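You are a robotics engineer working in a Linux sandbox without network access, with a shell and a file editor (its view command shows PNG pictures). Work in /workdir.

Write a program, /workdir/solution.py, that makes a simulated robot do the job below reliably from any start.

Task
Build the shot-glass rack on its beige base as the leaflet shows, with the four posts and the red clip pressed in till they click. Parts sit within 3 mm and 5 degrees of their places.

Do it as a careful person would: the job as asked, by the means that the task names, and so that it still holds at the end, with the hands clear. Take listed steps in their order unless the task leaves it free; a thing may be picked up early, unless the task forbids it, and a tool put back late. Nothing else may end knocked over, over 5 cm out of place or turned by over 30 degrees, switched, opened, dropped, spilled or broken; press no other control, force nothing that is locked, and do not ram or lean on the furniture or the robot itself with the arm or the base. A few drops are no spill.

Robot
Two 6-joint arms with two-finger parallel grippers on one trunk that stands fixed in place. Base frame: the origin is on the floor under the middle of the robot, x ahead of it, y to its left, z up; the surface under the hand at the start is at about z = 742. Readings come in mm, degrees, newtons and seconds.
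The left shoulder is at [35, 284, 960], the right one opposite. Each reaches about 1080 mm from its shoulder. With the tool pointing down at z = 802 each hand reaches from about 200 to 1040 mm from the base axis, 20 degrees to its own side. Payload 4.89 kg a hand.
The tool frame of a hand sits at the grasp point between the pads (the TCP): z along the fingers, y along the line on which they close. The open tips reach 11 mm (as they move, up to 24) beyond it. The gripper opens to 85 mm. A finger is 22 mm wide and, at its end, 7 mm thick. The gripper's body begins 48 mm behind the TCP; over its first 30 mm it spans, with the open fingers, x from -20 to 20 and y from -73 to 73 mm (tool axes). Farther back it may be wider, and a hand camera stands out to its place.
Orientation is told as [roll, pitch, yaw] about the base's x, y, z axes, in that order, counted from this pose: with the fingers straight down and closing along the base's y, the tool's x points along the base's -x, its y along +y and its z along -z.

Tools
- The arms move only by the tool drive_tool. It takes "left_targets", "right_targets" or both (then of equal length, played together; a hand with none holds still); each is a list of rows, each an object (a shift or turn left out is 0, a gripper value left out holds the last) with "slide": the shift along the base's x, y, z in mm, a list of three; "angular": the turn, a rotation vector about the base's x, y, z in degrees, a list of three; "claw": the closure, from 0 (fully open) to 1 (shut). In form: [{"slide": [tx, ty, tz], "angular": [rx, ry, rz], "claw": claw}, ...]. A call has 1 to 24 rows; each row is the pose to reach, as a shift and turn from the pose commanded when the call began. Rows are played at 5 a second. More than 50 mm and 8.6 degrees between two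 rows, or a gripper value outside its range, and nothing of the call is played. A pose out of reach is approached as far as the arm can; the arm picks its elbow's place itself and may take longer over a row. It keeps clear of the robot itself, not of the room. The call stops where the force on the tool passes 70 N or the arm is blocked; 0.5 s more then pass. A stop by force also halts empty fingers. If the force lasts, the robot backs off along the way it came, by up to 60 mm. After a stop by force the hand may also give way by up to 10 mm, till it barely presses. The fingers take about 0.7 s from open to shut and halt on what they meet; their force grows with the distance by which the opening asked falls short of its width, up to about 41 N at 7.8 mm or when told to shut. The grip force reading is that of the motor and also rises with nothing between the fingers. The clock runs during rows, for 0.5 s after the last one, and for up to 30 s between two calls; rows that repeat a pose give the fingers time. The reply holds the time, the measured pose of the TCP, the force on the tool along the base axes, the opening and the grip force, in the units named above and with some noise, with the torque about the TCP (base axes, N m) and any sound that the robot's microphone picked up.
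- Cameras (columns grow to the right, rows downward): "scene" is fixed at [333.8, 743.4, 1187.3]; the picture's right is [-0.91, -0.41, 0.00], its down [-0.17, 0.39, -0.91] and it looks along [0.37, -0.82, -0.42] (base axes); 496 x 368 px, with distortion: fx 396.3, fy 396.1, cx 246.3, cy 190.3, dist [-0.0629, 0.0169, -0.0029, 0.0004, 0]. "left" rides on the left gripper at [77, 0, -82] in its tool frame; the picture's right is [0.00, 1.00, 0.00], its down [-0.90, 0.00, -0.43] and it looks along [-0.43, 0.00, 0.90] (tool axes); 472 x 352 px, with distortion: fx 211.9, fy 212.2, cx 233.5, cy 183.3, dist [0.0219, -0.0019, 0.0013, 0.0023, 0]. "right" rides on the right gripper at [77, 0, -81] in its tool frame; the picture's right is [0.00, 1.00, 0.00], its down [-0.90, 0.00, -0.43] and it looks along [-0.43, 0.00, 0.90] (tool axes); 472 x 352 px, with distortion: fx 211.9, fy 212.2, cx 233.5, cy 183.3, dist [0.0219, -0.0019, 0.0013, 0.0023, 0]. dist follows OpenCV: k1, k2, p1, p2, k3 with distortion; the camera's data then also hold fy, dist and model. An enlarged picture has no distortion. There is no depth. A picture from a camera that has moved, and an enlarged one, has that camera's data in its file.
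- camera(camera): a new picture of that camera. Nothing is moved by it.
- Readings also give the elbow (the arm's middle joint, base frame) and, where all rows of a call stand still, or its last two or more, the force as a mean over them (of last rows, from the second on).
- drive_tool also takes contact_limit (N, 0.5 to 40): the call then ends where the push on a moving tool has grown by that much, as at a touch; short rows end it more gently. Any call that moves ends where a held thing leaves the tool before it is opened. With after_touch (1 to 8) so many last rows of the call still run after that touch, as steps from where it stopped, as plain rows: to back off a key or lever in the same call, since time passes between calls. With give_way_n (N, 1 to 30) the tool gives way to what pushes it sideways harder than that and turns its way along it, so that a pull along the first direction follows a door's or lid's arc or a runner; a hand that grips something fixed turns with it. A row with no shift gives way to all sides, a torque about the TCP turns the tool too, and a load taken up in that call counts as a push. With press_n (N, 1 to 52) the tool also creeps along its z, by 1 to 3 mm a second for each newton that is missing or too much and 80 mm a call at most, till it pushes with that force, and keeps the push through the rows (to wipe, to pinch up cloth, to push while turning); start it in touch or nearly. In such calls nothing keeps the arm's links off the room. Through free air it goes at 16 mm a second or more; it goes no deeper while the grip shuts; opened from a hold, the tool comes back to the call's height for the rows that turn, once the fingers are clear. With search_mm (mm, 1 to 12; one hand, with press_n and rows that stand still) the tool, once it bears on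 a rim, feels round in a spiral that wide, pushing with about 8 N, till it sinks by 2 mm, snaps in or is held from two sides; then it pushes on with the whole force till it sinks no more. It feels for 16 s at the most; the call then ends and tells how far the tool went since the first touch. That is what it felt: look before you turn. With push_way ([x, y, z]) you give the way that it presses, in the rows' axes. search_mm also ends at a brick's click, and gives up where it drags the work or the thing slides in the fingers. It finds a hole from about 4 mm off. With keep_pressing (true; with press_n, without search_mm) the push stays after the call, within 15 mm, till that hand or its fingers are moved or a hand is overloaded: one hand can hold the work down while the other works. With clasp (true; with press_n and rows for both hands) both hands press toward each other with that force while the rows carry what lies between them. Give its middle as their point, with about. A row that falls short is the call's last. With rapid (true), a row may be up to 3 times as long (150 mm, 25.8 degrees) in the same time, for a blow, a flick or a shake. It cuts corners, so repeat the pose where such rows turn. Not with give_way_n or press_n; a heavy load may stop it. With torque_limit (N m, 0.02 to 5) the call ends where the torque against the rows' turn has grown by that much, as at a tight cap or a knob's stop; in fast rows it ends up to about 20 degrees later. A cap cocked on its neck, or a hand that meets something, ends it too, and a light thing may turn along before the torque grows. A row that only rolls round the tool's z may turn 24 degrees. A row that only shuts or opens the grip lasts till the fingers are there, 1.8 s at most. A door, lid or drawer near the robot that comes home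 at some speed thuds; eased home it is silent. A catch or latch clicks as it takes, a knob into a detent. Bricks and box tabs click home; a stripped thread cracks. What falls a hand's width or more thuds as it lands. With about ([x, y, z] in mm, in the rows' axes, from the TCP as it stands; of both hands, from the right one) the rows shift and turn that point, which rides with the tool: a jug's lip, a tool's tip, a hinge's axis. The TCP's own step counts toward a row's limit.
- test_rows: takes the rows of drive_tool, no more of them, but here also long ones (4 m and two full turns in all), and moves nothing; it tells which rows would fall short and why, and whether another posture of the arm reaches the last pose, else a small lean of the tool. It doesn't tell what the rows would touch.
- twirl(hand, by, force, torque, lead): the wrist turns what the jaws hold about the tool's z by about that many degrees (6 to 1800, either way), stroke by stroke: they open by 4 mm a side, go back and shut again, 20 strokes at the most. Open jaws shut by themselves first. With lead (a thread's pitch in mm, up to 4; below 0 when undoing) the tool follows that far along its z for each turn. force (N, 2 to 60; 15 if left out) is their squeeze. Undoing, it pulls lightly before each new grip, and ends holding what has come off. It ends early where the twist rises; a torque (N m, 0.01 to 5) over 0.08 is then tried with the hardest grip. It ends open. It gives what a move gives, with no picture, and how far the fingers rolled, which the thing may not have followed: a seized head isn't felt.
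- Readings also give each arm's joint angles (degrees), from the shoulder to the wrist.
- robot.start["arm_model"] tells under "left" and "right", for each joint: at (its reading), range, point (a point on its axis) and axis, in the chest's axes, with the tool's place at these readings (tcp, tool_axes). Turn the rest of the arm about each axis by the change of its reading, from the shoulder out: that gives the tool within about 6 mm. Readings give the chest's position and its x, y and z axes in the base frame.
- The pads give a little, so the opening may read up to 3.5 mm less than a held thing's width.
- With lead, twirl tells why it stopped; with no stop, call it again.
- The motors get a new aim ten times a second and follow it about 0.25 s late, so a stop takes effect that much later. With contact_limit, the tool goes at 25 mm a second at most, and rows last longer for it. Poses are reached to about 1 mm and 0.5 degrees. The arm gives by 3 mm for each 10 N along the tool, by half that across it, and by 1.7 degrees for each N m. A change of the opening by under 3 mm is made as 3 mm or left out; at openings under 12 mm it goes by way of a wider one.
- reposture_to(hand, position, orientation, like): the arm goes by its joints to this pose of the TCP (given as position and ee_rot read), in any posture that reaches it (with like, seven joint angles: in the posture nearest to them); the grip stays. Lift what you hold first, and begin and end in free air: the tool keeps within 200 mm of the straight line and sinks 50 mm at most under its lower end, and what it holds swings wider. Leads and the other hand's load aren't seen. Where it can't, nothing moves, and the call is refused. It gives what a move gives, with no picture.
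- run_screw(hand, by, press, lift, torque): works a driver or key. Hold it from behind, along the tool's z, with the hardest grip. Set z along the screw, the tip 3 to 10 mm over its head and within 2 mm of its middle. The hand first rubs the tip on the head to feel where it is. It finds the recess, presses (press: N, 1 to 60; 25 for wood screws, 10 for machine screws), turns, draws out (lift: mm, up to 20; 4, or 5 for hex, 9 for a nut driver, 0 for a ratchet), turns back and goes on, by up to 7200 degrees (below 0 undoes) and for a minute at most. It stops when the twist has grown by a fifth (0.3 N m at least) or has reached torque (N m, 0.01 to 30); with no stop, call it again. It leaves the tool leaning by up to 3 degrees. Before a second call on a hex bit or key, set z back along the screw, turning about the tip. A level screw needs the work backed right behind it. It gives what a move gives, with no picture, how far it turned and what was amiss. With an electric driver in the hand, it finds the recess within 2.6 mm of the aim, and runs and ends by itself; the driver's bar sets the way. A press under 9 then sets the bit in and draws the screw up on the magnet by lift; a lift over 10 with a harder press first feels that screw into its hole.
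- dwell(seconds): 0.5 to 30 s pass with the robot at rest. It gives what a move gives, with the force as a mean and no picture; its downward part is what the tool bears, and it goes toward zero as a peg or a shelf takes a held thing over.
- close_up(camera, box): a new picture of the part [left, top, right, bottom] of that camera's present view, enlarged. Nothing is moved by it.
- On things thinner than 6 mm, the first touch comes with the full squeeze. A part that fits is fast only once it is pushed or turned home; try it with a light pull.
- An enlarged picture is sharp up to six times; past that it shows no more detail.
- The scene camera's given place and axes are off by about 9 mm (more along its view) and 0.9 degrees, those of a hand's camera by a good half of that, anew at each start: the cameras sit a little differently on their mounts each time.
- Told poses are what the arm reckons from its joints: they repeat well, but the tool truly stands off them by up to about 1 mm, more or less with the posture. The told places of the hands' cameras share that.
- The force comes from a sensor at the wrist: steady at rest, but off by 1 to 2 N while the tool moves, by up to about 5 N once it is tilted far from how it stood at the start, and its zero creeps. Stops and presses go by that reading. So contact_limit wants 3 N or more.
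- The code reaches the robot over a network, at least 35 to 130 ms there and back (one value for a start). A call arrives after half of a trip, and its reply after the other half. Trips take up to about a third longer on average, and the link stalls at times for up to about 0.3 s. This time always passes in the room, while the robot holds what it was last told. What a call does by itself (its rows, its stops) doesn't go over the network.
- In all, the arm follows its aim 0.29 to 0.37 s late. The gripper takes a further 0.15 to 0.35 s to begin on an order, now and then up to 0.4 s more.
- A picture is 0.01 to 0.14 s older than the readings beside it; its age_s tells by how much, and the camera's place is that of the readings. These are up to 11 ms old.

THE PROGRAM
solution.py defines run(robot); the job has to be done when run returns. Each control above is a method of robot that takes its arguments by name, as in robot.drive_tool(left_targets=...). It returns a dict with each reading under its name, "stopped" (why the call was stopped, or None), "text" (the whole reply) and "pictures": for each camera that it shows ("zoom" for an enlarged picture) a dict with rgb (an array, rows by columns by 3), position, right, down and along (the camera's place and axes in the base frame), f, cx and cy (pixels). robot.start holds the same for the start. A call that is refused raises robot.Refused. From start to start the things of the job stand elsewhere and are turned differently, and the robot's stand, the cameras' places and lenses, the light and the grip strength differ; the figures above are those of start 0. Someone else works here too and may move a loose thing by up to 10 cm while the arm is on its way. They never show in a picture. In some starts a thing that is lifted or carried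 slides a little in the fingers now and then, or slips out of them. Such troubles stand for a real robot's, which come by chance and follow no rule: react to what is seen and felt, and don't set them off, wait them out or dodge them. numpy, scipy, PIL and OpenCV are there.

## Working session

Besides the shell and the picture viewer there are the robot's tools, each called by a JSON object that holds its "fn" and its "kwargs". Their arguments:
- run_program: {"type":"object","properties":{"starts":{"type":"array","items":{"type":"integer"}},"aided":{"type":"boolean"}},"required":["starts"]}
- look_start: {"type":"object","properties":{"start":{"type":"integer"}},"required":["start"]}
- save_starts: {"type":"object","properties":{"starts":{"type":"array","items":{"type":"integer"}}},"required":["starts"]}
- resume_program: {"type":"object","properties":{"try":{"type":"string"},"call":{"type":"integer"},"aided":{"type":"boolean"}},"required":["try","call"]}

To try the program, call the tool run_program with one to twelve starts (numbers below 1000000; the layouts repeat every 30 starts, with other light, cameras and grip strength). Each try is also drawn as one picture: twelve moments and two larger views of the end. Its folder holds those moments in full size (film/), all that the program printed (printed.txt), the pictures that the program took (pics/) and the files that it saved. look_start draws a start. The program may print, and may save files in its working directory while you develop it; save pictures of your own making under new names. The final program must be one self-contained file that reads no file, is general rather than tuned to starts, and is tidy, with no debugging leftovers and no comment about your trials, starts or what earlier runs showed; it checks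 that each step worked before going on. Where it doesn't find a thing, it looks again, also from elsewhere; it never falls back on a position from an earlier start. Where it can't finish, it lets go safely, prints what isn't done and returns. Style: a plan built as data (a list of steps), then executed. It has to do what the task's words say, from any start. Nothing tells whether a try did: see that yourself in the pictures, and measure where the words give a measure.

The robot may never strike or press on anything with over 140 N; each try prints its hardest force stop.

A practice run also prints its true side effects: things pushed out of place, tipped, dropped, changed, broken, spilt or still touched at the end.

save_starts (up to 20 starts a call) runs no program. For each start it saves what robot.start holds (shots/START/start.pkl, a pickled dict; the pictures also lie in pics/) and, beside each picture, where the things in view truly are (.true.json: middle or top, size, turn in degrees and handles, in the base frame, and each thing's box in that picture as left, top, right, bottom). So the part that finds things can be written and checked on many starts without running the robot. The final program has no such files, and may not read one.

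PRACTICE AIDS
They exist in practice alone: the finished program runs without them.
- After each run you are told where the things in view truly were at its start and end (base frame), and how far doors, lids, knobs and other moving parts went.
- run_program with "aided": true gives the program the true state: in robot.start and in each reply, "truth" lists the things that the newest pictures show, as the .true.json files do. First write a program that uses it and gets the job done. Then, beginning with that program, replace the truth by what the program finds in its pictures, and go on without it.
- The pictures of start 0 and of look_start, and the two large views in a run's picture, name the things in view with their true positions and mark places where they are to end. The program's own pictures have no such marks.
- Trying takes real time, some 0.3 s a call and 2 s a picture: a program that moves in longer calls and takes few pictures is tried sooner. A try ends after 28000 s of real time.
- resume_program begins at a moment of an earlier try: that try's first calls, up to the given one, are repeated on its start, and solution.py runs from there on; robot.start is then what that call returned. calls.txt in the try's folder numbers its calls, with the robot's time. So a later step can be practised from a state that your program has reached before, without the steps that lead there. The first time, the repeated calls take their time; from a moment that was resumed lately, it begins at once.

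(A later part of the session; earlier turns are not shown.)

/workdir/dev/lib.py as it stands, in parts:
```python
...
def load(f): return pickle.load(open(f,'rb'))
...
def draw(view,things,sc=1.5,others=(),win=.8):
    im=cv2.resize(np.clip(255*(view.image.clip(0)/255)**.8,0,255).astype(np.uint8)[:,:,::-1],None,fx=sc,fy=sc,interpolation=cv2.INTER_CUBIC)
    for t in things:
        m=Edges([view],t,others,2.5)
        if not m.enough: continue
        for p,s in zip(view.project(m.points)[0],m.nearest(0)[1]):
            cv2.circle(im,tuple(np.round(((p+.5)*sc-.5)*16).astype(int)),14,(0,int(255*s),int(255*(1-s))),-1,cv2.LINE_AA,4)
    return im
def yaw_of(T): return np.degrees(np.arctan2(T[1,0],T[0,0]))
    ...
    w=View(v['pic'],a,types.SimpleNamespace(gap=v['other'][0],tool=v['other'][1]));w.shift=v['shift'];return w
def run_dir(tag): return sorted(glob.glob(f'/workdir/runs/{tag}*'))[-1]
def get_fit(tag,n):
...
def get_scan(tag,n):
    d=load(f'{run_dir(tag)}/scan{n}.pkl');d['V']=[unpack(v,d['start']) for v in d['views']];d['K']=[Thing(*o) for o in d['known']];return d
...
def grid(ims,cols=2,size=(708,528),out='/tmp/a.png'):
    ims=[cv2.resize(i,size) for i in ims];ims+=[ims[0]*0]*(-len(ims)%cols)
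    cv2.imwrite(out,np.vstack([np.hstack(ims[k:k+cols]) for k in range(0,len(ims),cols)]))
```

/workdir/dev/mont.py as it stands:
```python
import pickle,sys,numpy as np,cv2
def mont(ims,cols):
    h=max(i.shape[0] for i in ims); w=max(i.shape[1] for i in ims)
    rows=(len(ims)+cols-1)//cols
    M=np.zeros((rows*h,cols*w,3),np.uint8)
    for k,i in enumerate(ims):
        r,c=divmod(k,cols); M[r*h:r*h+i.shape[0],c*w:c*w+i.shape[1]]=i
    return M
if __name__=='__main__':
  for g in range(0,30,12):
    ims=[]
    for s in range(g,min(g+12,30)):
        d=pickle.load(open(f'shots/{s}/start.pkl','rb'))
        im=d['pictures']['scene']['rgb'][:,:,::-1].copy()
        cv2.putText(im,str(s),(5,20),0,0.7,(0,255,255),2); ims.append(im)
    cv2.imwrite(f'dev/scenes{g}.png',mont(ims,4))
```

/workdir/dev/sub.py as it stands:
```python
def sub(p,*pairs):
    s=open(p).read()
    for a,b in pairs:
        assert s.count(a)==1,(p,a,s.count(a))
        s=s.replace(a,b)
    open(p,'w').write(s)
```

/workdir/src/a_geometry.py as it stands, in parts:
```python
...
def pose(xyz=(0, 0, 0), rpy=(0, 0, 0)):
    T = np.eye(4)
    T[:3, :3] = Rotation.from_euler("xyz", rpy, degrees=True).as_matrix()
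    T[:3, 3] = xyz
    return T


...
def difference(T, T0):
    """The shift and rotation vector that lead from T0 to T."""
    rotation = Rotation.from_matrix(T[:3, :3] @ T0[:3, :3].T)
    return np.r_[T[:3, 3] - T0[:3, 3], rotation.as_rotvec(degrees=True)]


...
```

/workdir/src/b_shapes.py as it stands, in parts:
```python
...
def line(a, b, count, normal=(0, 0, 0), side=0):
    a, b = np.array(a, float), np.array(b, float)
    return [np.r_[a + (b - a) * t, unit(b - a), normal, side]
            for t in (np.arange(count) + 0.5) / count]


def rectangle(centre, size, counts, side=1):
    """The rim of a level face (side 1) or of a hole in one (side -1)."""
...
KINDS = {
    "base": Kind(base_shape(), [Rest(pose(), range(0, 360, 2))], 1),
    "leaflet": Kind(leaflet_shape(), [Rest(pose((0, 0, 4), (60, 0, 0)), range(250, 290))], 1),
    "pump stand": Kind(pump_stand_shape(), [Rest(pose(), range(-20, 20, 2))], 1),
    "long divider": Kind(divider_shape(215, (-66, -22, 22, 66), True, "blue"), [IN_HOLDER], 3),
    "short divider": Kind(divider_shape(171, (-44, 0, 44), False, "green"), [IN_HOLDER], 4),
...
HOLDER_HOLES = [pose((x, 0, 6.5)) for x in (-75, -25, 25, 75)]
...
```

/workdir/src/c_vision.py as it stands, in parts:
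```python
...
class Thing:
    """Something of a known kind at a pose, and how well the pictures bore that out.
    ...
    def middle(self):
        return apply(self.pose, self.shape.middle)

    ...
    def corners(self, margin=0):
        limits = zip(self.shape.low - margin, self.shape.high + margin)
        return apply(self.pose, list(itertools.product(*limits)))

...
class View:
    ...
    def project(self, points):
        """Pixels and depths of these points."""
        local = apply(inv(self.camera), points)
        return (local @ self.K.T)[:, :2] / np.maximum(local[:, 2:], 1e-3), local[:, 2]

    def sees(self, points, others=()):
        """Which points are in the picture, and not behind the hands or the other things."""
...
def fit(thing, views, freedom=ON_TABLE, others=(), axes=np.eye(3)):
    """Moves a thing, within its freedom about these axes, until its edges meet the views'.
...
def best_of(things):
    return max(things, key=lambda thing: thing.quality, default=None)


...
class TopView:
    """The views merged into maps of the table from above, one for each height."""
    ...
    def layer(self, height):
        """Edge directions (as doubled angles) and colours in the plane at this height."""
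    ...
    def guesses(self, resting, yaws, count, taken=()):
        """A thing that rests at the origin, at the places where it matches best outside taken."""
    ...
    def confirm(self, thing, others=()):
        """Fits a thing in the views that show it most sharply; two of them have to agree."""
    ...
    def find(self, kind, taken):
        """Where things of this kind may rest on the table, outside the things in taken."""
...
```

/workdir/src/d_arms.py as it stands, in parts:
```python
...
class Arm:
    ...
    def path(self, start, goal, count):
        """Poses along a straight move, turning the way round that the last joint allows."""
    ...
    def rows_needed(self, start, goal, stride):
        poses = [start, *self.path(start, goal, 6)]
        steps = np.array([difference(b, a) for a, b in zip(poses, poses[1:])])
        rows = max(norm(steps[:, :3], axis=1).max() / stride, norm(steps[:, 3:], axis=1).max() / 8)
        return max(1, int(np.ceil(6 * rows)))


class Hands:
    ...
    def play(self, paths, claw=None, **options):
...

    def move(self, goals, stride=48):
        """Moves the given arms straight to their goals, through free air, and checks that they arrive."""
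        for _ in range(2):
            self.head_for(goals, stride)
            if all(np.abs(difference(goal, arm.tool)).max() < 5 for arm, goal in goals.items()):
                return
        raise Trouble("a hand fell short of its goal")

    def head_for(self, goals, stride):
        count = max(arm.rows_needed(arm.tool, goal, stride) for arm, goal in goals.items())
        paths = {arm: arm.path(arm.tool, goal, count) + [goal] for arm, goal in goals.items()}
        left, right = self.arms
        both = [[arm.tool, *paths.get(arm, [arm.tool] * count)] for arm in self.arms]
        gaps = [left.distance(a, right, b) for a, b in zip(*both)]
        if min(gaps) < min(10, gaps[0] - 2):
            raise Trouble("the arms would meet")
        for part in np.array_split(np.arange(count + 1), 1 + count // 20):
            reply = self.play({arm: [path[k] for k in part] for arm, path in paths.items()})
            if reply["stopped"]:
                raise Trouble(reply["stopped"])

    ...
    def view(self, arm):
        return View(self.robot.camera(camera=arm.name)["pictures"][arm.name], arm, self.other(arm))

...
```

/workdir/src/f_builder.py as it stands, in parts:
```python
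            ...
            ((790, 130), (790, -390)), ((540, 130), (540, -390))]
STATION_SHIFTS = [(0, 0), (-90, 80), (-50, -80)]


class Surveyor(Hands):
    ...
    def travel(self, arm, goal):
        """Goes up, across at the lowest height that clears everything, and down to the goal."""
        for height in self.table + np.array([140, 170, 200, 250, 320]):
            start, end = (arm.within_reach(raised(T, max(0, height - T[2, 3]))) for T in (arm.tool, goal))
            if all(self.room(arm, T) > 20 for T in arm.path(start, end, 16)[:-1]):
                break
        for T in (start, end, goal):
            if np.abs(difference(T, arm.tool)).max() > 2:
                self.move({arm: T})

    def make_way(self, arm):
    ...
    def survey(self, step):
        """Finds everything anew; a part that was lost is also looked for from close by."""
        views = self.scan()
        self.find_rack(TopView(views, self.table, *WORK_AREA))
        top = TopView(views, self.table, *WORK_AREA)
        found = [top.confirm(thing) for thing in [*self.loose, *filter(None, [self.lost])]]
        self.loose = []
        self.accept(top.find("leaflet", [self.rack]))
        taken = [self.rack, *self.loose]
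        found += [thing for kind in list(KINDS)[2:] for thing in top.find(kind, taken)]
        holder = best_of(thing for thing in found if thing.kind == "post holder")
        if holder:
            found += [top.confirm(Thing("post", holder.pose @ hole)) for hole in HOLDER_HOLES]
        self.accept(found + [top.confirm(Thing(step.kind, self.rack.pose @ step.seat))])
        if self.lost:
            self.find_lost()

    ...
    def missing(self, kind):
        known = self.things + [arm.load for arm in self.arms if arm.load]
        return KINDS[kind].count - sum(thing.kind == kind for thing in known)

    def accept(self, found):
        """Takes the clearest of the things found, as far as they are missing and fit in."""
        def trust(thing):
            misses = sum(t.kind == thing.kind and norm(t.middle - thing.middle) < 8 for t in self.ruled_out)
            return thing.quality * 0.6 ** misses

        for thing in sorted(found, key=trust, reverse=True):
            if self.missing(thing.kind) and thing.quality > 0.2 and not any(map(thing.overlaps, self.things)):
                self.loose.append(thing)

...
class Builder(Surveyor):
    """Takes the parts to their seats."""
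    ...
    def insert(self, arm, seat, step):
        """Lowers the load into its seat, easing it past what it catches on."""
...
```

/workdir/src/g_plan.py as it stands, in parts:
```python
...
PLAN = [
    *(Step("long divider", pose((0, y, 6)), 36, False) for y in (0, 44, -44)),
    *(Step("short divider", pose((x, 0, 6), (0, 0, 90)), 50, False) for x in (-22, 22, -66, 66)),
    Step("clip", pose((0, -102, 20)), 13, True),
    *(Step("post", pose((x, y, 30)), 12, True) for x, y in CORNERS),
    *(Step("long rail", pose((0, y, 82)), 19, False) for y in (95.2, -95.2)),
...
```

```bash
cd /workdir && grep -h " base \[" runs/014_start18/log.txt | cut -c1-420; grep -H " lost " runs/01[34]*/log.txt | cut -c6-190; grep -H TROUBLE runs/01[34]*/log.txt | sed 's/.*TROUBLE//' | cut -c1-70 | sort | uniq -c | sort -rn
```

```text
   53 #39 base [600.5 -66.2 740.7] 1 ccli 74 (779 -273); dhol 37 (572 -429); llea 42 (944 -83); ldiv 65 (572 -430); ldiv 62 (594 -331); ldiv 56 (610 -264); lrai 77 (665 120); lrai 67 (602 217); ppos 79 (809 236); ppos 77 (765 -193); ppos 72 (778 -343); ppos 68 (780 82); phol 74 (794 -26); psta 44 (923 493); sdiv 73 (564 -463); sdiv 68 (580 -396); sdiv 62 (587 -364); sdiv 51 (602 -297); srai 74 (691 168); srai 67 (611
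  469 #268 base [601.1 -65.5 740.9] 0.68 dhol 76 (587 -363); llea 41 (946 -82); lrai 69 (665 120); lrai 59 (601 217); ppos 78 (765 -193); ppos 75 (782 95); ppos 72 (810 236); ppos 64 (778 -343); phol 81 (794 -26); psta 69 (725 405); srai 84 (691 168); srai 69 (612 286);
  775 #423 base [599.9 -66.3 740.9] 0.58 dhol 77 (587 -364); llea 36 (944 -217); lrai 67 (665 120); lrai 60 (599 217); ppos 64 (814 -289); phol 81 (793 -26); psta 70 (724 404); srai 75 (691 168); srai 74 (611 286);
013_start12/log.txt:  295 #167 lost short divider False [ 565.  -208.7  841.5] 1 [-0. -0.  1.] []
013_start12/log.txt:  448 #251 lost short divider False [ 593.  -306.2  840.9] 1 [-0.  0.  1.] []
013_start14/log.txt:  834 #454 lost short rail False [599.4 372.5 749. ] 0.74 [-0.  0.  1.] []
013_start16/log.txt:  627 #367 lost post False [744.2  21.2 751.1] 0.66 [-0.  1. -0.] []
013_start17/log.txt:  480 #276 lost post False [569.8  12.4 750.8] 0.87 [-0.  1. -0.] []
013_start17/log.txt:  786 #428 lost post False [737.2  70.7 750.8] 0.74 [-0.  1. -0.] [([737.0, 71.0, 751.0], 90, -179.0)]
013_start17/log.txt:  872 #468 lost post False [736.6  71.  750.8] 0.68 [ 0.  1. -0.] [([737.0, 71.0, 751.0], 90, -179.0)]
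013_start17/log.txt:  957 #508 lost post False [736.2  71.2 750.8] 0.77 [-0.  1. -0.] [([737.0, 71.0, 751.0], 90, -179.0)]
013_start17/log.txt: 1038 #548 lost post False [737.2  70.9 750.8] 0.72 [-0.  1. -0.] [([737.0, 64.0, 752.0], 90, -89.0)]
013_start17/log.txt: 1124 #588 lost post False [736.4  64.3 750.8] 0.63 [-0.  1. -0.] [([737.0, 65.0, 751.0], 90, -89.0)]
013_start17/log.txt: 1208 #628 lost post False [736.2  64.7 750.8] 0.82 [-0.  1. -0.] [([737.0, 64.0, 751.0], 90, -89.0)]
013_start17/log.txt: 1283 #668 lost post False [735.8  64.3 750.8] 0.79 [-0.  1. -0.] [([737.0, 64.0, 751.0], 90, -89.0)]
013_start19/log.txt:  656 #383 lost post False [ 694.9 -119.5  751.1] 0.82 [ 0.  1. -0.] [([689.0, -116.0, 752.0], 90, 142.0)]
013_start19/log.txt:  734 #423 lost post False [ 689.2 -115.9  751.1] 0.85 [ 0.  1. -0.] [([689.0, -116.0, 751.0], 90, 142.0)]
013_start19/log.txt:  814 #463 lost post False [ 690.  -115.8  751.1] 0.70 [ 0.  1. -0.] [([689.0, -116.0, 751.0], 90, 142.0)]
013_start19/log.txt:  889 #503 lost post False [ 689.6 -115.2  751.1] 0.78 [ 0.  1. -0.] [([686.0, -113.0, 752.0], 90, 143.0)]
013_start4/log.txt:  526 #320 lost post False [792.9 208.4 750.4] 0.61 [-0.  1. -0.] []
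013_start4/log.txt:  786 #456 lost long rail False [715.  271.  748.4] 0.76 [-0. -0.  1.] [([715.0, 271.0, 749.0], 0, 0.0)]
013_start4/log.txt:  861 #496 lost long rail False [713.5 271.3 748.4] 0.57 [ 0. -0.  1.] [([715.0, 271.0, 749.0], 0, 0.0)]
013_start4/log.txt:  920 #526 lost long rail False [713.5 271.3 748.4] 0.57 [ 0. -0.  1.] [([715.0, 271.0, 749.0], 0, 0.0)]
013_start4/log.txt:  993 #566 lost long rail False [715.  271.3 748.4] 0.72 [ 0. -0.  1.] [([715.0, 271.0, 749.0], 0, 0.0)]
013_start4/log.txt: 1064 #606 lost long rail False [713.4 271.4 748.4] 0.59 [ 0. -0.  1.] [([715.0, 271.0, 749.0], 0, 0.0)]
013_start4/log.txt: 1138 #646 lost long rail False [714.9 269.5 748.4] 0.63 [0. 0. 1.] [([715.0, 271.0, 749.0], 0, 0.0)]
013_start8/log.txt:  327 #189 lost short divider False [ 523.7 -210.4  841.2] 1 [-0.  0.  1.] []
014_start10/log.txt:  779 #410 lost post False [835.3 508.1 750.4] 0.42 [-0.  1. -0.] []
014_start10/log.txt:  861 #451 lost post True [828.4 161.2 748.8] 0.64 [-1.  0. -0.] [([829.0, 160.0, 751.0], 90, 2.0)]
014_start11/log.txt:  187 #104 lost long divider False [ 578.4 -236.1  840.4] 1 [-0.  0.  1.] []
014_start11/log.txt:  407 #235 lost short divider False [ 573.  -268.9  840.7] 1 [ 0. -0.  1.] []
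014_start11/log.txt:  532 #304 lost short divider True [ 594.6 -136.5  755.1] 0.82 [0.1 1.  0. ] [([592.0, -136.0, 756.0], 90, 2.0)]
014_start11/log.txt:  628 #346 lost short divider True [ 597.7 -165.2  755.4] 0.89 [ 0.1  1.  -0. ] [([596.0, -165.0, 756.0], 91, 5.0)]
014_start11/log.txt:  724 #388 lost short divider True [ 600.6 -190.2  754.4] 0.80 [0.1 1.  0.1] [([599.0, -190.0, 755.0], 86, 5.0)]
014_start11/log.txt:  813 #428 lost short divider False [ 600.6 -190.2  754.4] 0.80 [0.1 1.  0.1] [([599.0, -190.0, 755.0], 86, 5.0)]
014_start11/log.txt:  888 #468 lost short divider False [ 601.7 -189.8  754.4] 0.71 [0.1 1.  0.1] [([599.0, -190.0, 755.0], 86, 5.0)]
014_start11/log.txt:  961 #508 lost short divider False [ 600.9 -190.5  754.4] 0.55 [0.1 1.  0.1] [([599.0, -190.0, 755.0], 86, 5.0)]
014_start11/log.txt: 1037 #548 lost short divider False [ 600.7 -190.2  754.4] 0.54 [0.1 1.  0.1] [([599.0, -190.0, 755.0], 86, 5.0)]
014_start11/log.txt: 1110 #588 lost short divider False [ 601.3 -190.1  754.4] 0.70 [0.1 1.  0.1] [([599.0, -190.0, 755.0], 86, 5.0)]
014_start11/log.txt: 1187 #628 lost short divider False [ 600.5 -190.5  754.4] 0.56 [0.1 1.  0.1] [([599.0, -190.0, 755.0], 86, 5.0)]
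014_start15/log.txt:  482 #280 lost post True [820.5 221.1 748.4] 0.48 [-1. -0. -0.] [([819.0, 222.0, 751.0], 90, 94.0)]
014_start15/log.txt:  893 #469 lost post True [867.4 -82.3 805.8] 0.55 [-1.   0.   0.1] []
014_start15/log.txt:  987 #511 lost post False [867.4 -82.3 805.8] 0.55 [-1.   0.   0.1] []
014_start15/log.txt: 1079 #552 lost post False [510.9 355.2 750.3] 0.38 [-0.  1.  0.] []
014_start15/log.txt: 1158 #593 lost post True [855.5 155.5 798.1] 0.41 [-1.   0.  -0.2] []
014_start15/log.txt: 1251 #634 lost post False [855.5 155.5 798.1] 0.41 [-1.   0.  -0.2] []
014_start15/log.txt: 1330 #676 lost post False [841.1 501.9 750.3] 0.36 [ 0.  1. -0.] []
014_start15/log.txt: 1407 #717 lost post True [791.9 154.5 780.1] 0.36 [-0.5  0.2  0.9] []
014_start17/log.txt:  702 #373 lost post False [665.1   7.8 751.3] 0.81 [ 0.  1. -0.] []
014_start18/log.txt:  775 #423 lost post False [ 778.4 -343.3  750.7] 0.64 [-0.  1. -0.] []
014_start2/log.txt:  712 #389 lost post True [815.6 419.8 749. ] 0.85 [-1.  0. -0.] [([816.0, 419.0, 750.0], 90, 80.0)]
014_start2/log.txt:  797 #427 lost post False [815.6 419.8 749. ] 0.85 [-1.  0. -0.] [([815.0, 416.0, 750.0], 90, 80.0)]
014_start2/log.txt:  879 #468 lost post True [787.7 292.1 748.4] 0.60 [-1.  -0.  -0.1] [([788.0, 291.0, 751.0], 93, 25.0)]
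014_start2/log.txt:  962 #506 lost post False [787.7 292.1 748.4] 0.60 [-1.  -0.  -0.1] [([779.0, 288.0, 752.0], 90, 22.0)]
     41  a hand fell short of its goal
     15  the jaws did not close on the post
     13  the fingers met something on their way to the post
      7  the fingers met something on their way to the short divider
      5  the short divider slipped out of the jaws
      5  the fingers met something on their way to the long rail
      2  the jaws did not close on the short divider
      2  the fingers met something on their way to the clip
      1  the post is not where it was
      1  the long divider slipped out of the jaws
      1  the jaws did not close on the short rail
      1  stopped in row 2 (left hand): the force on the tool passed its limit 
      1  no long rail is found that the hands can take to its seat
```

```bash
cd /workdir && cp -r src backup/src_014 && cat dev/sub.py && cat dev/t17.py | head -20 && python3 - <<'E'
import sys; sys.path.insert(0,'dev')
from sub import sub
sub('src/d_arms.py',
('''    def move(self, goals, stride=48):
        """Moves the given arms straight to their goals, through free air, and checks that they arrive."""
        for _ in range(2):
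            self.head_for(goals, stride)
''','''    def move(self, goals, **options):
        """Moves the given arms straight to their goals, through free air, and checks that they arrive."""
        for _ in range(2):
            self.head_for(goals, **options)
'''),
('''    def head_for(self, goals, stride):
        count = max(arm.rows_needed(arm.tool, goal, stride) for arm, goal in goals.items())''',
'''    def head_for(self, goals, **options):
        count = max(arm.rows_needed(arm.tool, goal, 48) for arm, goal in goals.items())'''),
('''            reply = self.play({arm: [path[k] for k in part] for arm, path in paths.items()})''',
'''            reply = self.play({arm: [path[k] for k in part] for arm, path in paths.items()}, **options)'''))
sub('src/f_builder.py',
('''        """Goes up, across at the lowest height that clears everything, and down to the goal."""
        for height in self.table + np.array([140, 170, 200, 250, 320]):''',
'''        """Goes up, across at the lowest height that clears everything, and gently down to the goal."""
        for height in self.table + np.array([170, 200, 250, 320]):'''),
('''        for T in (start, end, goal):
            if np.abs(difference(T, arm.tool)).max() > 2:
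                self.move({arm: T})
''','''        for T, options in ((start, {}), (end, {}), (goal, {"contact_limit": 12})):
            if np.abs(difference(T, arm.tool)).max() > 2:
                self.move({arm: T}, **options)
'''),
('''        found = [top.confirm(thing) for thing in [*self.loose, *filter(None, [self.lost])]]
        self.loose = []
        self.accept(top.find("leaflet", [self.rack]))
        taken = [self.rack, *self.loose]
        found += [thing for kind in list(KINDS)[2:] for thing in top.find(kind, taken)]
        holder = best_of(thing for thing in found if thing.kind == "post holder")
        if holder:
            found += [top.confirm(Thing("post", holder.pose @ hole)) for hole in HOLDER_HOLES]
        self.accept(found + [top.confirm(Thing(step.kind, self.rack.pose @ step.seat))])
''','''        expected = [*self.loose, *filter(None, [self.lost]), Thing(step.kind, self.rack.pose @ step.seat)]
        found = list(map(top.confirm, expected))
        self.loose = [thing for thing in self.loose if thing.kind == "leaflet"]
        for kind in KINDS:
            if self.missing(kind):
                small = KINDS[kind].shape.radius < 50
                found += top.find(kind, [t for t in self.things if small or t.kind in ("base", "leaflet")])
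            for holder in [t for t in self.loose if (t.kind, kind) == ("post holder", "post")]:
                found += [top.confirm(Thing(kind, holder.pose @ hole)) for hole in HOLDER_HOLES]
            self.accept(found, FAINT if kind in ("leaflet", "post holder") else CLEAR)
        self.accept(found, FAINT)
'''),
('''    def accept(self, found):''','''    def accept(self, found, least):'''),
('''thing.quality > 0.2 and''','''trust(thing) > least and'''),
('''STATION_SHIFTS = [(0, 0), (-90, 80), (-50, -80)]
''','''STATION_SHIFTS = [(0, 0), (-90, 80), (-50, -80)]
FAINT, CLEAR = 0.2, 0.5
'''))
E
cat > dev/t21.py <<'E'
# offline survey on saved scans: t21.py tag:n ...
from lib import *
from multiprocessing import Pool
NAME={'corner post':'post'}
def one(a):
    tag,n=a.split(':');t0=time.time()
    d=get_scan(tag,int(n));b=Builder(types.SimpleNamespace(start=d['start']))
    b.rack=d['K'][0];b.rack.riders=tuple(Thing(*o) for o in d['seated']);b.table=load(f'{run_dir(tag)}/scan0.pkl')['known'][0][1][2,3];b.scan=lambda:d['V']
    b.survey(PLAN[min(15,len(d['seated']))])
    out=[];used=set()
    for t in d['truth']:
        k=NAME.get(t['name'],t['name'])
        if k not in KINDS: continue
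        c=[x for x in b.things if x.kind==k and norm(x.middle-t['centre'])<6]
        if c: used.add(id(c[0]))
        if not c: out.append(f"MISS {k} {t['centre']} t{t['tilt']}")
        elif c[0].quality<.5: out.append(f"low {k} {c[0].quality:.2f}")
    for x in b.loose:
        if x.kind in NAME.values() or 'rail' in x.kind or x.kind.endswith('divider'):
            if id(x) not in used: out.append(f'FALSE {x.kind} {x.middle[:2].round()} {x.quality:.2f}')
    K={x.kind:x for x in b.loose}
    fx=' '.join(f'{k[:4]}{K[k].middle[:2].round().astype(int)}{100*K[k].quality:.0f}' if k in K else 'no-'+k for k in('leaflet','pump stand','post holder','clip'))
    if n=='0': pickle.dump([(t.kind,t.pose) for t in b.things],open(f'dev/known{int(tag.split("start")[1])%30}.pkl','wb'))
    return f'{a} {time.time()-t0:.0f}s {fx} | '+'; '.join(out)
if __name__=='__main__':
    with Pool(2,maxtasksperchild=3) as p:
        for r in p.imap(one,sys.argv[1:]): print(r,flush=True)
E
sed -i 's#runs/{tag}\*#runs/{tag}#' dev/lib.py; grep -n "def run_dir" dev/lib.py
python3 dev/t21.py 014_start{2,10,11,13,15,17,18,19}:0 014_start15:{3,4} 014_start2:{1,2} 014_start10:1 014_start17:1
```

```text
def sub(p,*pairs):
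    s=open(p).read()
    for a,b in pairs:
        assert s.count(a)==1,(p,a,s.count(a))
        s=s.replace(a,b)
    open(p,'w').write(s)
from lib import *
from multiprocessing import Pool
def desc(r):
    if not r: return '--'
    sl=lambda h:np.degrees(np.arccos(np.clip(-(h.part@h.tool)[2,2],-1,1)))
    e=r.pick.grasp.entries[int(np.argmin([np.abs(a-r.pick.tool).sum()+abs(r.pick.grasp.width+e.play-r.pick.opening) for a,e in zip(r.pick.grasp.approaches,r.pick.grasp.entries)]))]
    return '%.1f:%s%.0f%s%s%.0f'%(r.cost,r.pick.arm.name[0].upper(),sl(r.pick),'>'*len(r.passings),r.place.arm.name[0].upper(),sl(r.place))+('(w%d p%d s%d l%d)'%(r.pick.grasp.width,*e[1:]) if e.cost or r.pick.grasp.cost else '')
def one(s):
    st=load(f'shots/{s}/start.pkl');arms=[Arm(n,st) for n in('left','right')]
    K=[Thing(k,T) for k,T in load(f'dev/known{s}.pkl')];B=K.pop(0);t0=time.time();line=[]
    kinds=[p.kind for p in PLAN]
    for kind in ['clip','post','long rail','short rail']:
        first=kinds.index(kind);last=len(kinds)-1-kinds[::-1].index(kind)
        for t in [t for t in K if t.kind==kind]:
            out=[]
            for n in (last,first):
                B.riders=[Thing(p.kind,p.seat) for p in PLAN[:n]]
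                L=[x for x in K if x is t or x.kind not in kinds[:n]]
                r=Planner(arms,Thing(kind,B.pose@PLAN[n].seat),B,L,B.pose[2,3]).route(t);out.append(r)
                if r and r.cost-4*len(r.passings)<6: break
23:def run_dir(tag): return sorted(glob.glob(f'/workdir/runs/{tag}'))[-1]
014_start2:0 26s leaf[903 133]39 pump[676 607]54 post[743 177]82 clip[ 791 -158]68 | low short divider 0.45
014_start10:0 26s leaf[943  22]39 pump[725 506]36 post[790  89]69 clip[ 805 -156]68 | low long divider 0.46; low long divider 0.45; low long divider 0.48; low short divider 0.44; low short divider 0.43
014_start11:0 25s leaf[943  21]47 pump[727 505]44 post[791  44]77 clip[ 733 -102]77 | 
014_start13:0 24s leaf[940  78]38 pump[726 503]43 post[787  68]61 clip[ 794 -112]65 | low long divider 0.48; low long divider 0.47; low short divider 0.40; low short divider 0.49; low short divider 0.29
014_start15:0 25s leaf[942  18]45 pump[727 501]44 post[793  74]80 clip[799 -59]73 | MISS post [849.0, 308.0, 750.0] t90; FALSE post [798. 150.] 0.39
014_start17:0 26s leaf[892 120]45 pump[676 605]56 post[742 175]82 clip[ 676 -147]62 | 
014_start18:0 24s leaf[944 -83]42 pump[914 493]50 post[794 -26]74 clip[ 779 -273]74 | 
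014_start19:0 25s leaf[896 -70]37 pump[676 403]59 post[743 -25]74 clip[ 701 -321]65 | 
014_start15:3 24s leaf[942  18]45 pump[727 500]45 post[793  74]82 no-clip | 
014_start15:4 24s leaf[933  19]32 pump[725 503]77 post[791  72]72 no-clip | MISS post [849.0, 308.0, 750.0] t90; FALSE post [459. 132.] 0.41
014_start2:1 25s leaf[903 131]36 pump[674 607]62 post[743 176]81 no-clip | MISS post [788.0, 291.0, 751.0] t93; FALSE post [437. 194.] 0.38
014_start2:2 24s leaf[903 131]35 pump[678 608]39 post[743 176]73 no-clip | 
014_start10:1 21s leaf[931  17]30 pump[724 505]77 post[791  90]76 no-clip | MISS post [829.0, 160.0, 751.0] t90; FALSE post [754. -34.] 0.42
014_start17:1 21s leaf[892 120]41 pump[522 -96]66 post[742 175]81 no-clip | 
```

```bash
cd /workdir && cat > dev/t22.py <<'E'
from lib import *
ims=[]
for a in sys.argv[1:]:
    tag,n,x,y=a.split(':');d=get_scan(tag,int(n));t=min(d['truth'],key=lambda t:norm(np.array(t['centre'][:2])-(float(x),float(y))))
    table=load(f'{run_dir(tag)}/scan0.pkl')['known'][0][1][2,3]
    T=pose((*t['centre'][:2],table),(0,0,t['yaw']-90))@pose((0,35.5,10),(90,0,0));P=Thing('post',T)
    top=TopView(d['V'],table,P.middle[:2]-60,P.middle[:2]+60)
    g=top.guesses(Thing('post',KINDS['post'].rests[0].pose),range(0,360,6),4)
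    print(a,t['centre'],t['yaw'],P.middle,[(x.middle[:2].round(),round(yaw_of(x.pose)),round(float(x.quality),2)) for x in g],'confirm',top.confirm(P).quality)
    merit=lambda view:view.sees(P.corners()).mean()**2*view.f/norm(view.eye-P.middle)**2
    for v in sorted(d['V'],key=merit)[::-1][:4]:
        f=fit(P,[v]);print('   ',round(v.f),round(norm(v.eye-P.middle)),'%.2f'%f.quality,f.middle-P.middle)
        sc=4;im=draw(v,[f],sc);c=(v.project([P.middle])[0][0]*sc).astype(int);r=int(70*v.f/norm(v.eye-P.middle)*sc)
        im=cv2.copyMakeBorder(im,r,r,r,r,0);ims.append(im[c[1]:c[1]+2*r,c[0]:c[0]+2*r])
grid(ims,4,(380,380))
E
python3 dev/t22.py 014_start15:0:849:308 014_start2:1:788:291 014_start10:1:829:160
```

```text
014_start15:0:849:308 [849.0, 308.0, 750.0] 23.0 [849.   308.   750.34] [(array([849., 299.]), 30, 0.32), (array([850., 250.]), 90, 0.22), (array([838., 292.]), -132, 0.22), (array([842., 351.]), 168, 0.21)] confirm 0.24226174639061815
    445 404 0.27 [ 0.37  4.57 -0.  ]
    446 434 0.21 [4.97 4.95 0.  ]
    212 404 0.27 [ 1.07  1.69 -0.  ]
    212 433 0.18 [-5.6   2.88 -0.  ]
014_start2:1:788:291 [788.0, 291.0, 751.0] 25.0 [788.   291.   750.53] [(array([787., 292.]), 18, 0.42), (array([843., 270.]), 162, 0.38), (array([738., 236.]), -6, 0.3), (array([799., 299.]), -132, 0.29)] confirm 0.22284939278771868
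    442 412 0.20 [ 6.01 -3.92  0.  ]
    441 439 0.25 [-0.62  6.06 -0.  ]
    212 412 0.21 [ 4.8  -1.52  0.  ]
    212 439 0.39 [ 3.48 -2.41  0.  ]
014_start10:1:829:160 [829.0, 160.0, 751.0] 2.0 [829.   160.   750.36] [(array([788., 170.]), -96, 0.45), (array([882., 153.]), 168, 0.42), (array([824., 161.]), 12, 0.39), (array([787., 143.]), -174, 0.39)] confirm 0.2513429320334147
    212 429 0.27 [-3.08  1.89 -0.  ]
    212 480 0.30 [-3.62 -1.59 -0.  ]
    212 524 0.35 [-2.11  4.36 -0.  ]
    449 429 0.16 [ 4.45 -4.44  0.  ]
```

View /tmp/a.png

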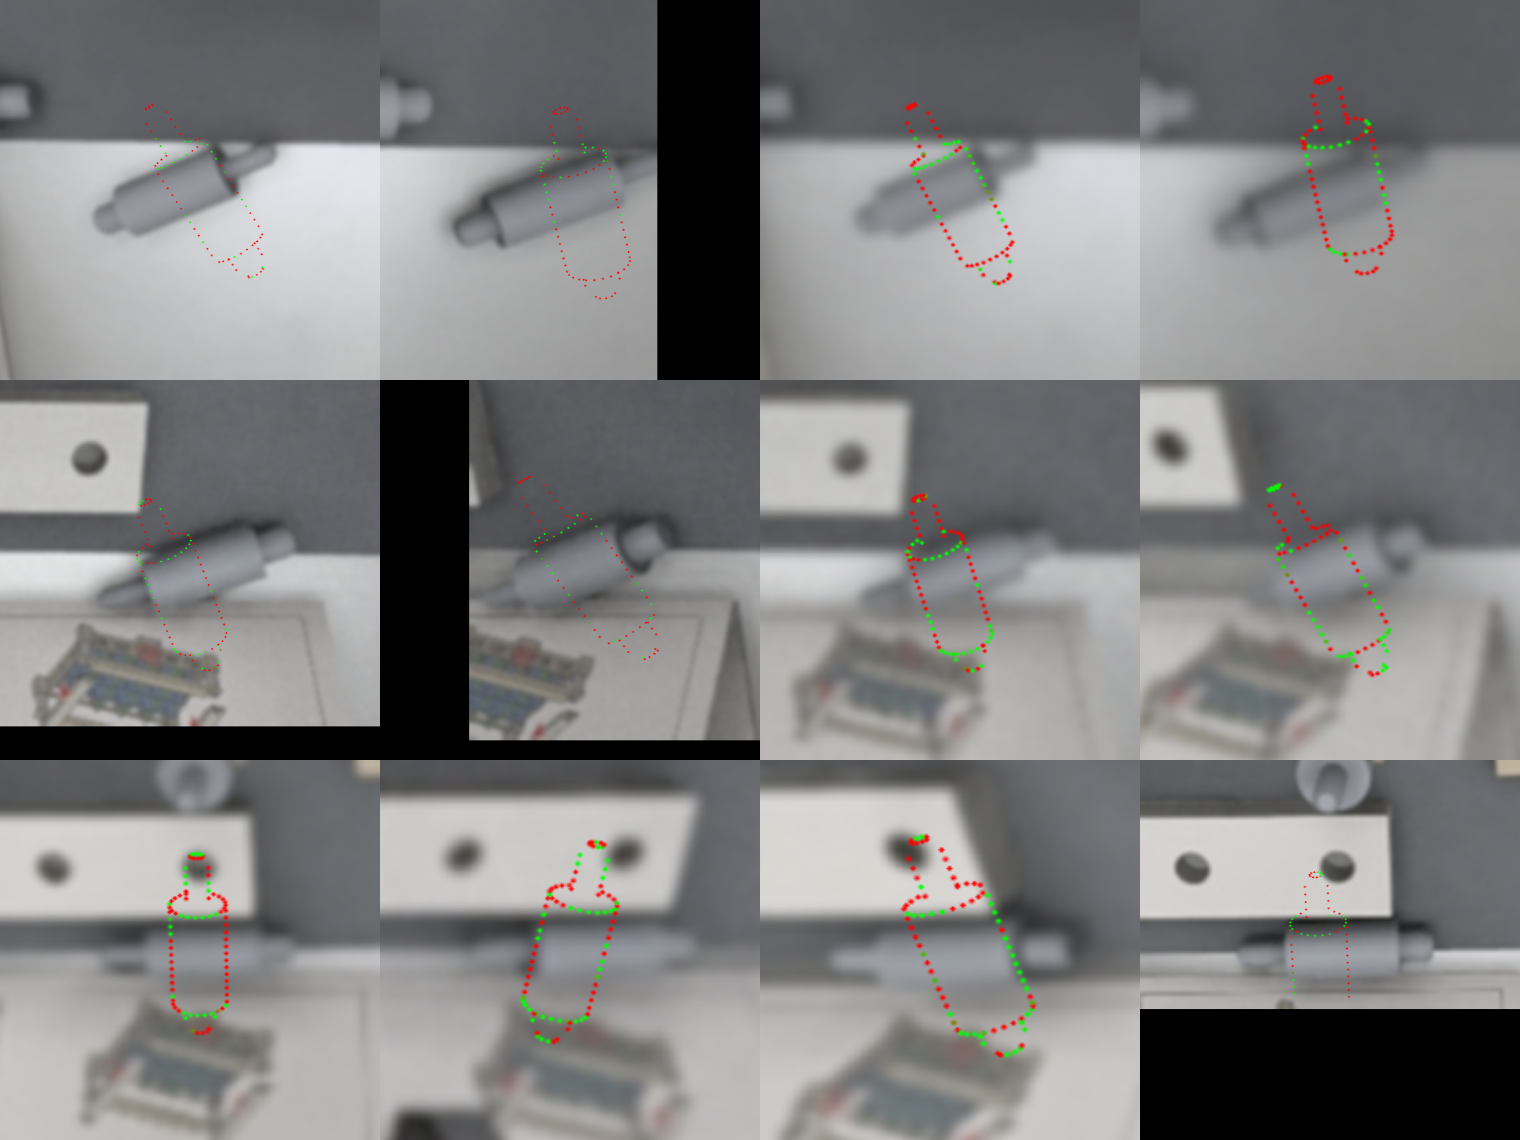

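```bash
cd /workdir && sed -i "s/t\['yaw'\]-90/t['yaw']/" dev/t22.py && python3 dev/t22.py 014_start15:0:849:308 014_start15:4:849:308 014_start2:1:788:291 014_start10:1:829:160 | grep -v "^ " ; cat > dev/t23.py <<'E'
from lib import *
ims=[]
for a in sys.argv[1:]:
    tag,n=a.split(':');d=get_scan(tag,int(n));L=[t for t in d['K'] if t.kind=='leaflet'][0]
    merit=lambda view:view.sees(L.corners()).mean()**2*view.f/norm(view.eye-L.middle)**2
    for v in sorted(d['V'],key=merit)[::-1][:2]:
        f=fit(L,[v]);print(a,round(v.f),L.pose[:3,3],'%.2f'%f.quality,f.middle-L.middle);ims.append(draw(v,[f],2))
grid(ims,2,(944,704))
E
python3 dev/t23.py 014_start10:0 014_start10:1
```

```text
014_start15:0:849:308 [849.0, 308.0, 750.0] 23.0 [849.   308.   750.34] [(array([849., 299.]), 30, 0.32), (array([850., 250.]), 90, 0.22), (array([838., 292.]), -132, 0.22), (array([842., 351.]), 168, 0.21)] confirm 0.3702951436989427
014_start15:4:849:308 [849.0, 308.0, 750.0] 23.0 [849.   308.   750.34] [(array([846., 303.]), -162, 0.29), (array([834., 290.]), -132, 0.21), (array([837., 267.]), 36, 0.19), (array([839., 259.]), -174, 0.19)] confirm 0.29481605341660666
014_start2:1:788:291 [788.0, 291.0, 751.0] 25.0 [788.   291.   750.53] [(array([787., 292.]), 18, 0.42), (array([843., 270.]), 162, 0.38), (array([738., 236.]), -6, 0.3), (array([799., 299.]), -132, 0.29)] confirm 0.6246046029253706
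014_start10:1:829:160 [829.0, 160.0, 751.0] 2.0 [829.   160.   750.36] [(array([788., 170.]), -96, 0.45), (array([882., 153.]), 168, 0.42), (array([824., 161.]), 12, 0.39), (array([787., 143.]), -174, 0.39)] confirm 0.5041724486629926
014_start10:0 212 [842.6   22.24 744.36] 0.59 [ 0.7  -0.55  0.  ]
014_start10:0 212 [842.6   22.24 744.36] 0.53 [-0.51  0.07  0.  ]
014_start10:1 212 [831.25  17.53 744.36] 0.49 [6.26 3.61 0.  ]
014_start10:1 212 [831.25  17.53 744.36] 0.42 [0.8  3.71 0.  ]
```

View /tmp/a.png

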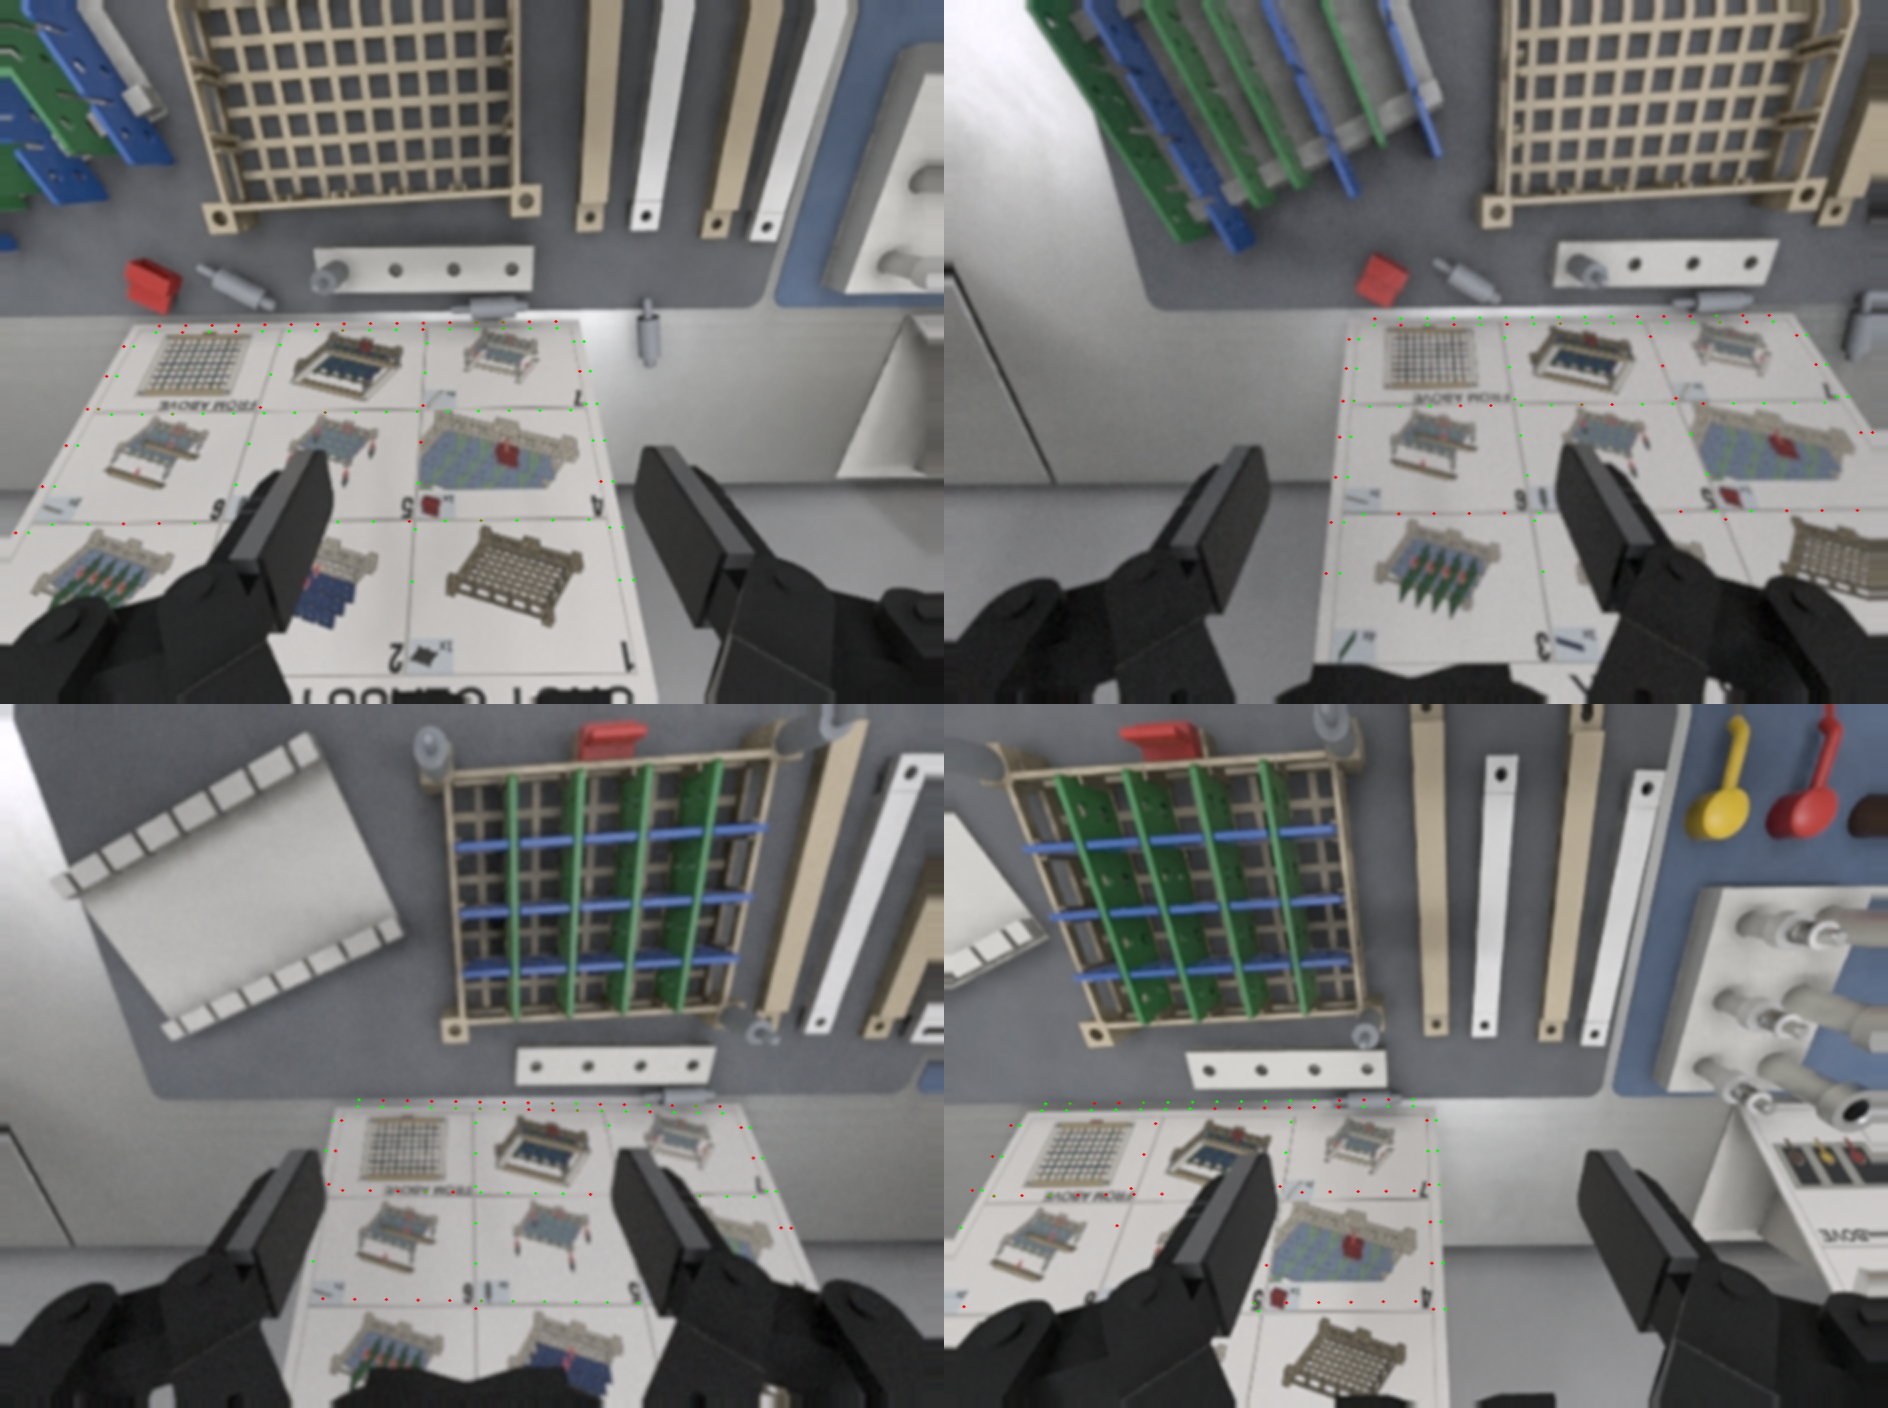

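```bash
cd /workdir && cat > dev/t24.py <<'E'
from lib import *
ims=[]
for a in sys.argv[1:]:
    tag,n,x,y=a.split(':');d=get_scan(tag,int(n));c=np.array([float(x),float(y)])
    top=TopView(d['V'],741,c-(80,20),c+(80,20));l=top.layer(0).astype(np.float32)
    im=np.clip(255*(l[...,2:].clip(0)/255)**.8,0,255).astype(np.uint8)[:,:,::-1]
    im=cv2.resize(im,None,fx=2,fy=2,interpolation=cv2.INTER_CUBIC);o=top.origin-240
    for k in range(-300,301,50):
        cv2.putText(im,str(k),(int(c[0]+k-o[0]),12),0,.35,(0,255,255));cv2.line(im,(int(c[0]+k-o[0]),14),(int(c[0]+k-o[0]),22),(0,255,255))
        cv2.putText(im,str(k),(0,int(c[1]+k-o[1])),0,.35,(0,255,255));cv2.line(im,(25,int(c[1]+k-o[1])),(35,int(c[1]+k-o[1])),(0,255,255))
    p=(c-o).astype(int);cv2.rectangle(im,(p[0]-87,p[1]-58),(p[0]+87,p[1]+58),(0,255,0))
    cv2.putText(im,a,(60,40),0,.6,(0,255,0));ims.append(im)
grid(ims,3,(640,520))
E
python3 dev/t24.py 014_start10:1:724:505 014_start18:1:725:405 014_start19:1:676:403 013_start12:1:676:560 014_start13:0:726:503 013_start4:1:775:555
```

```text
(no output)
```

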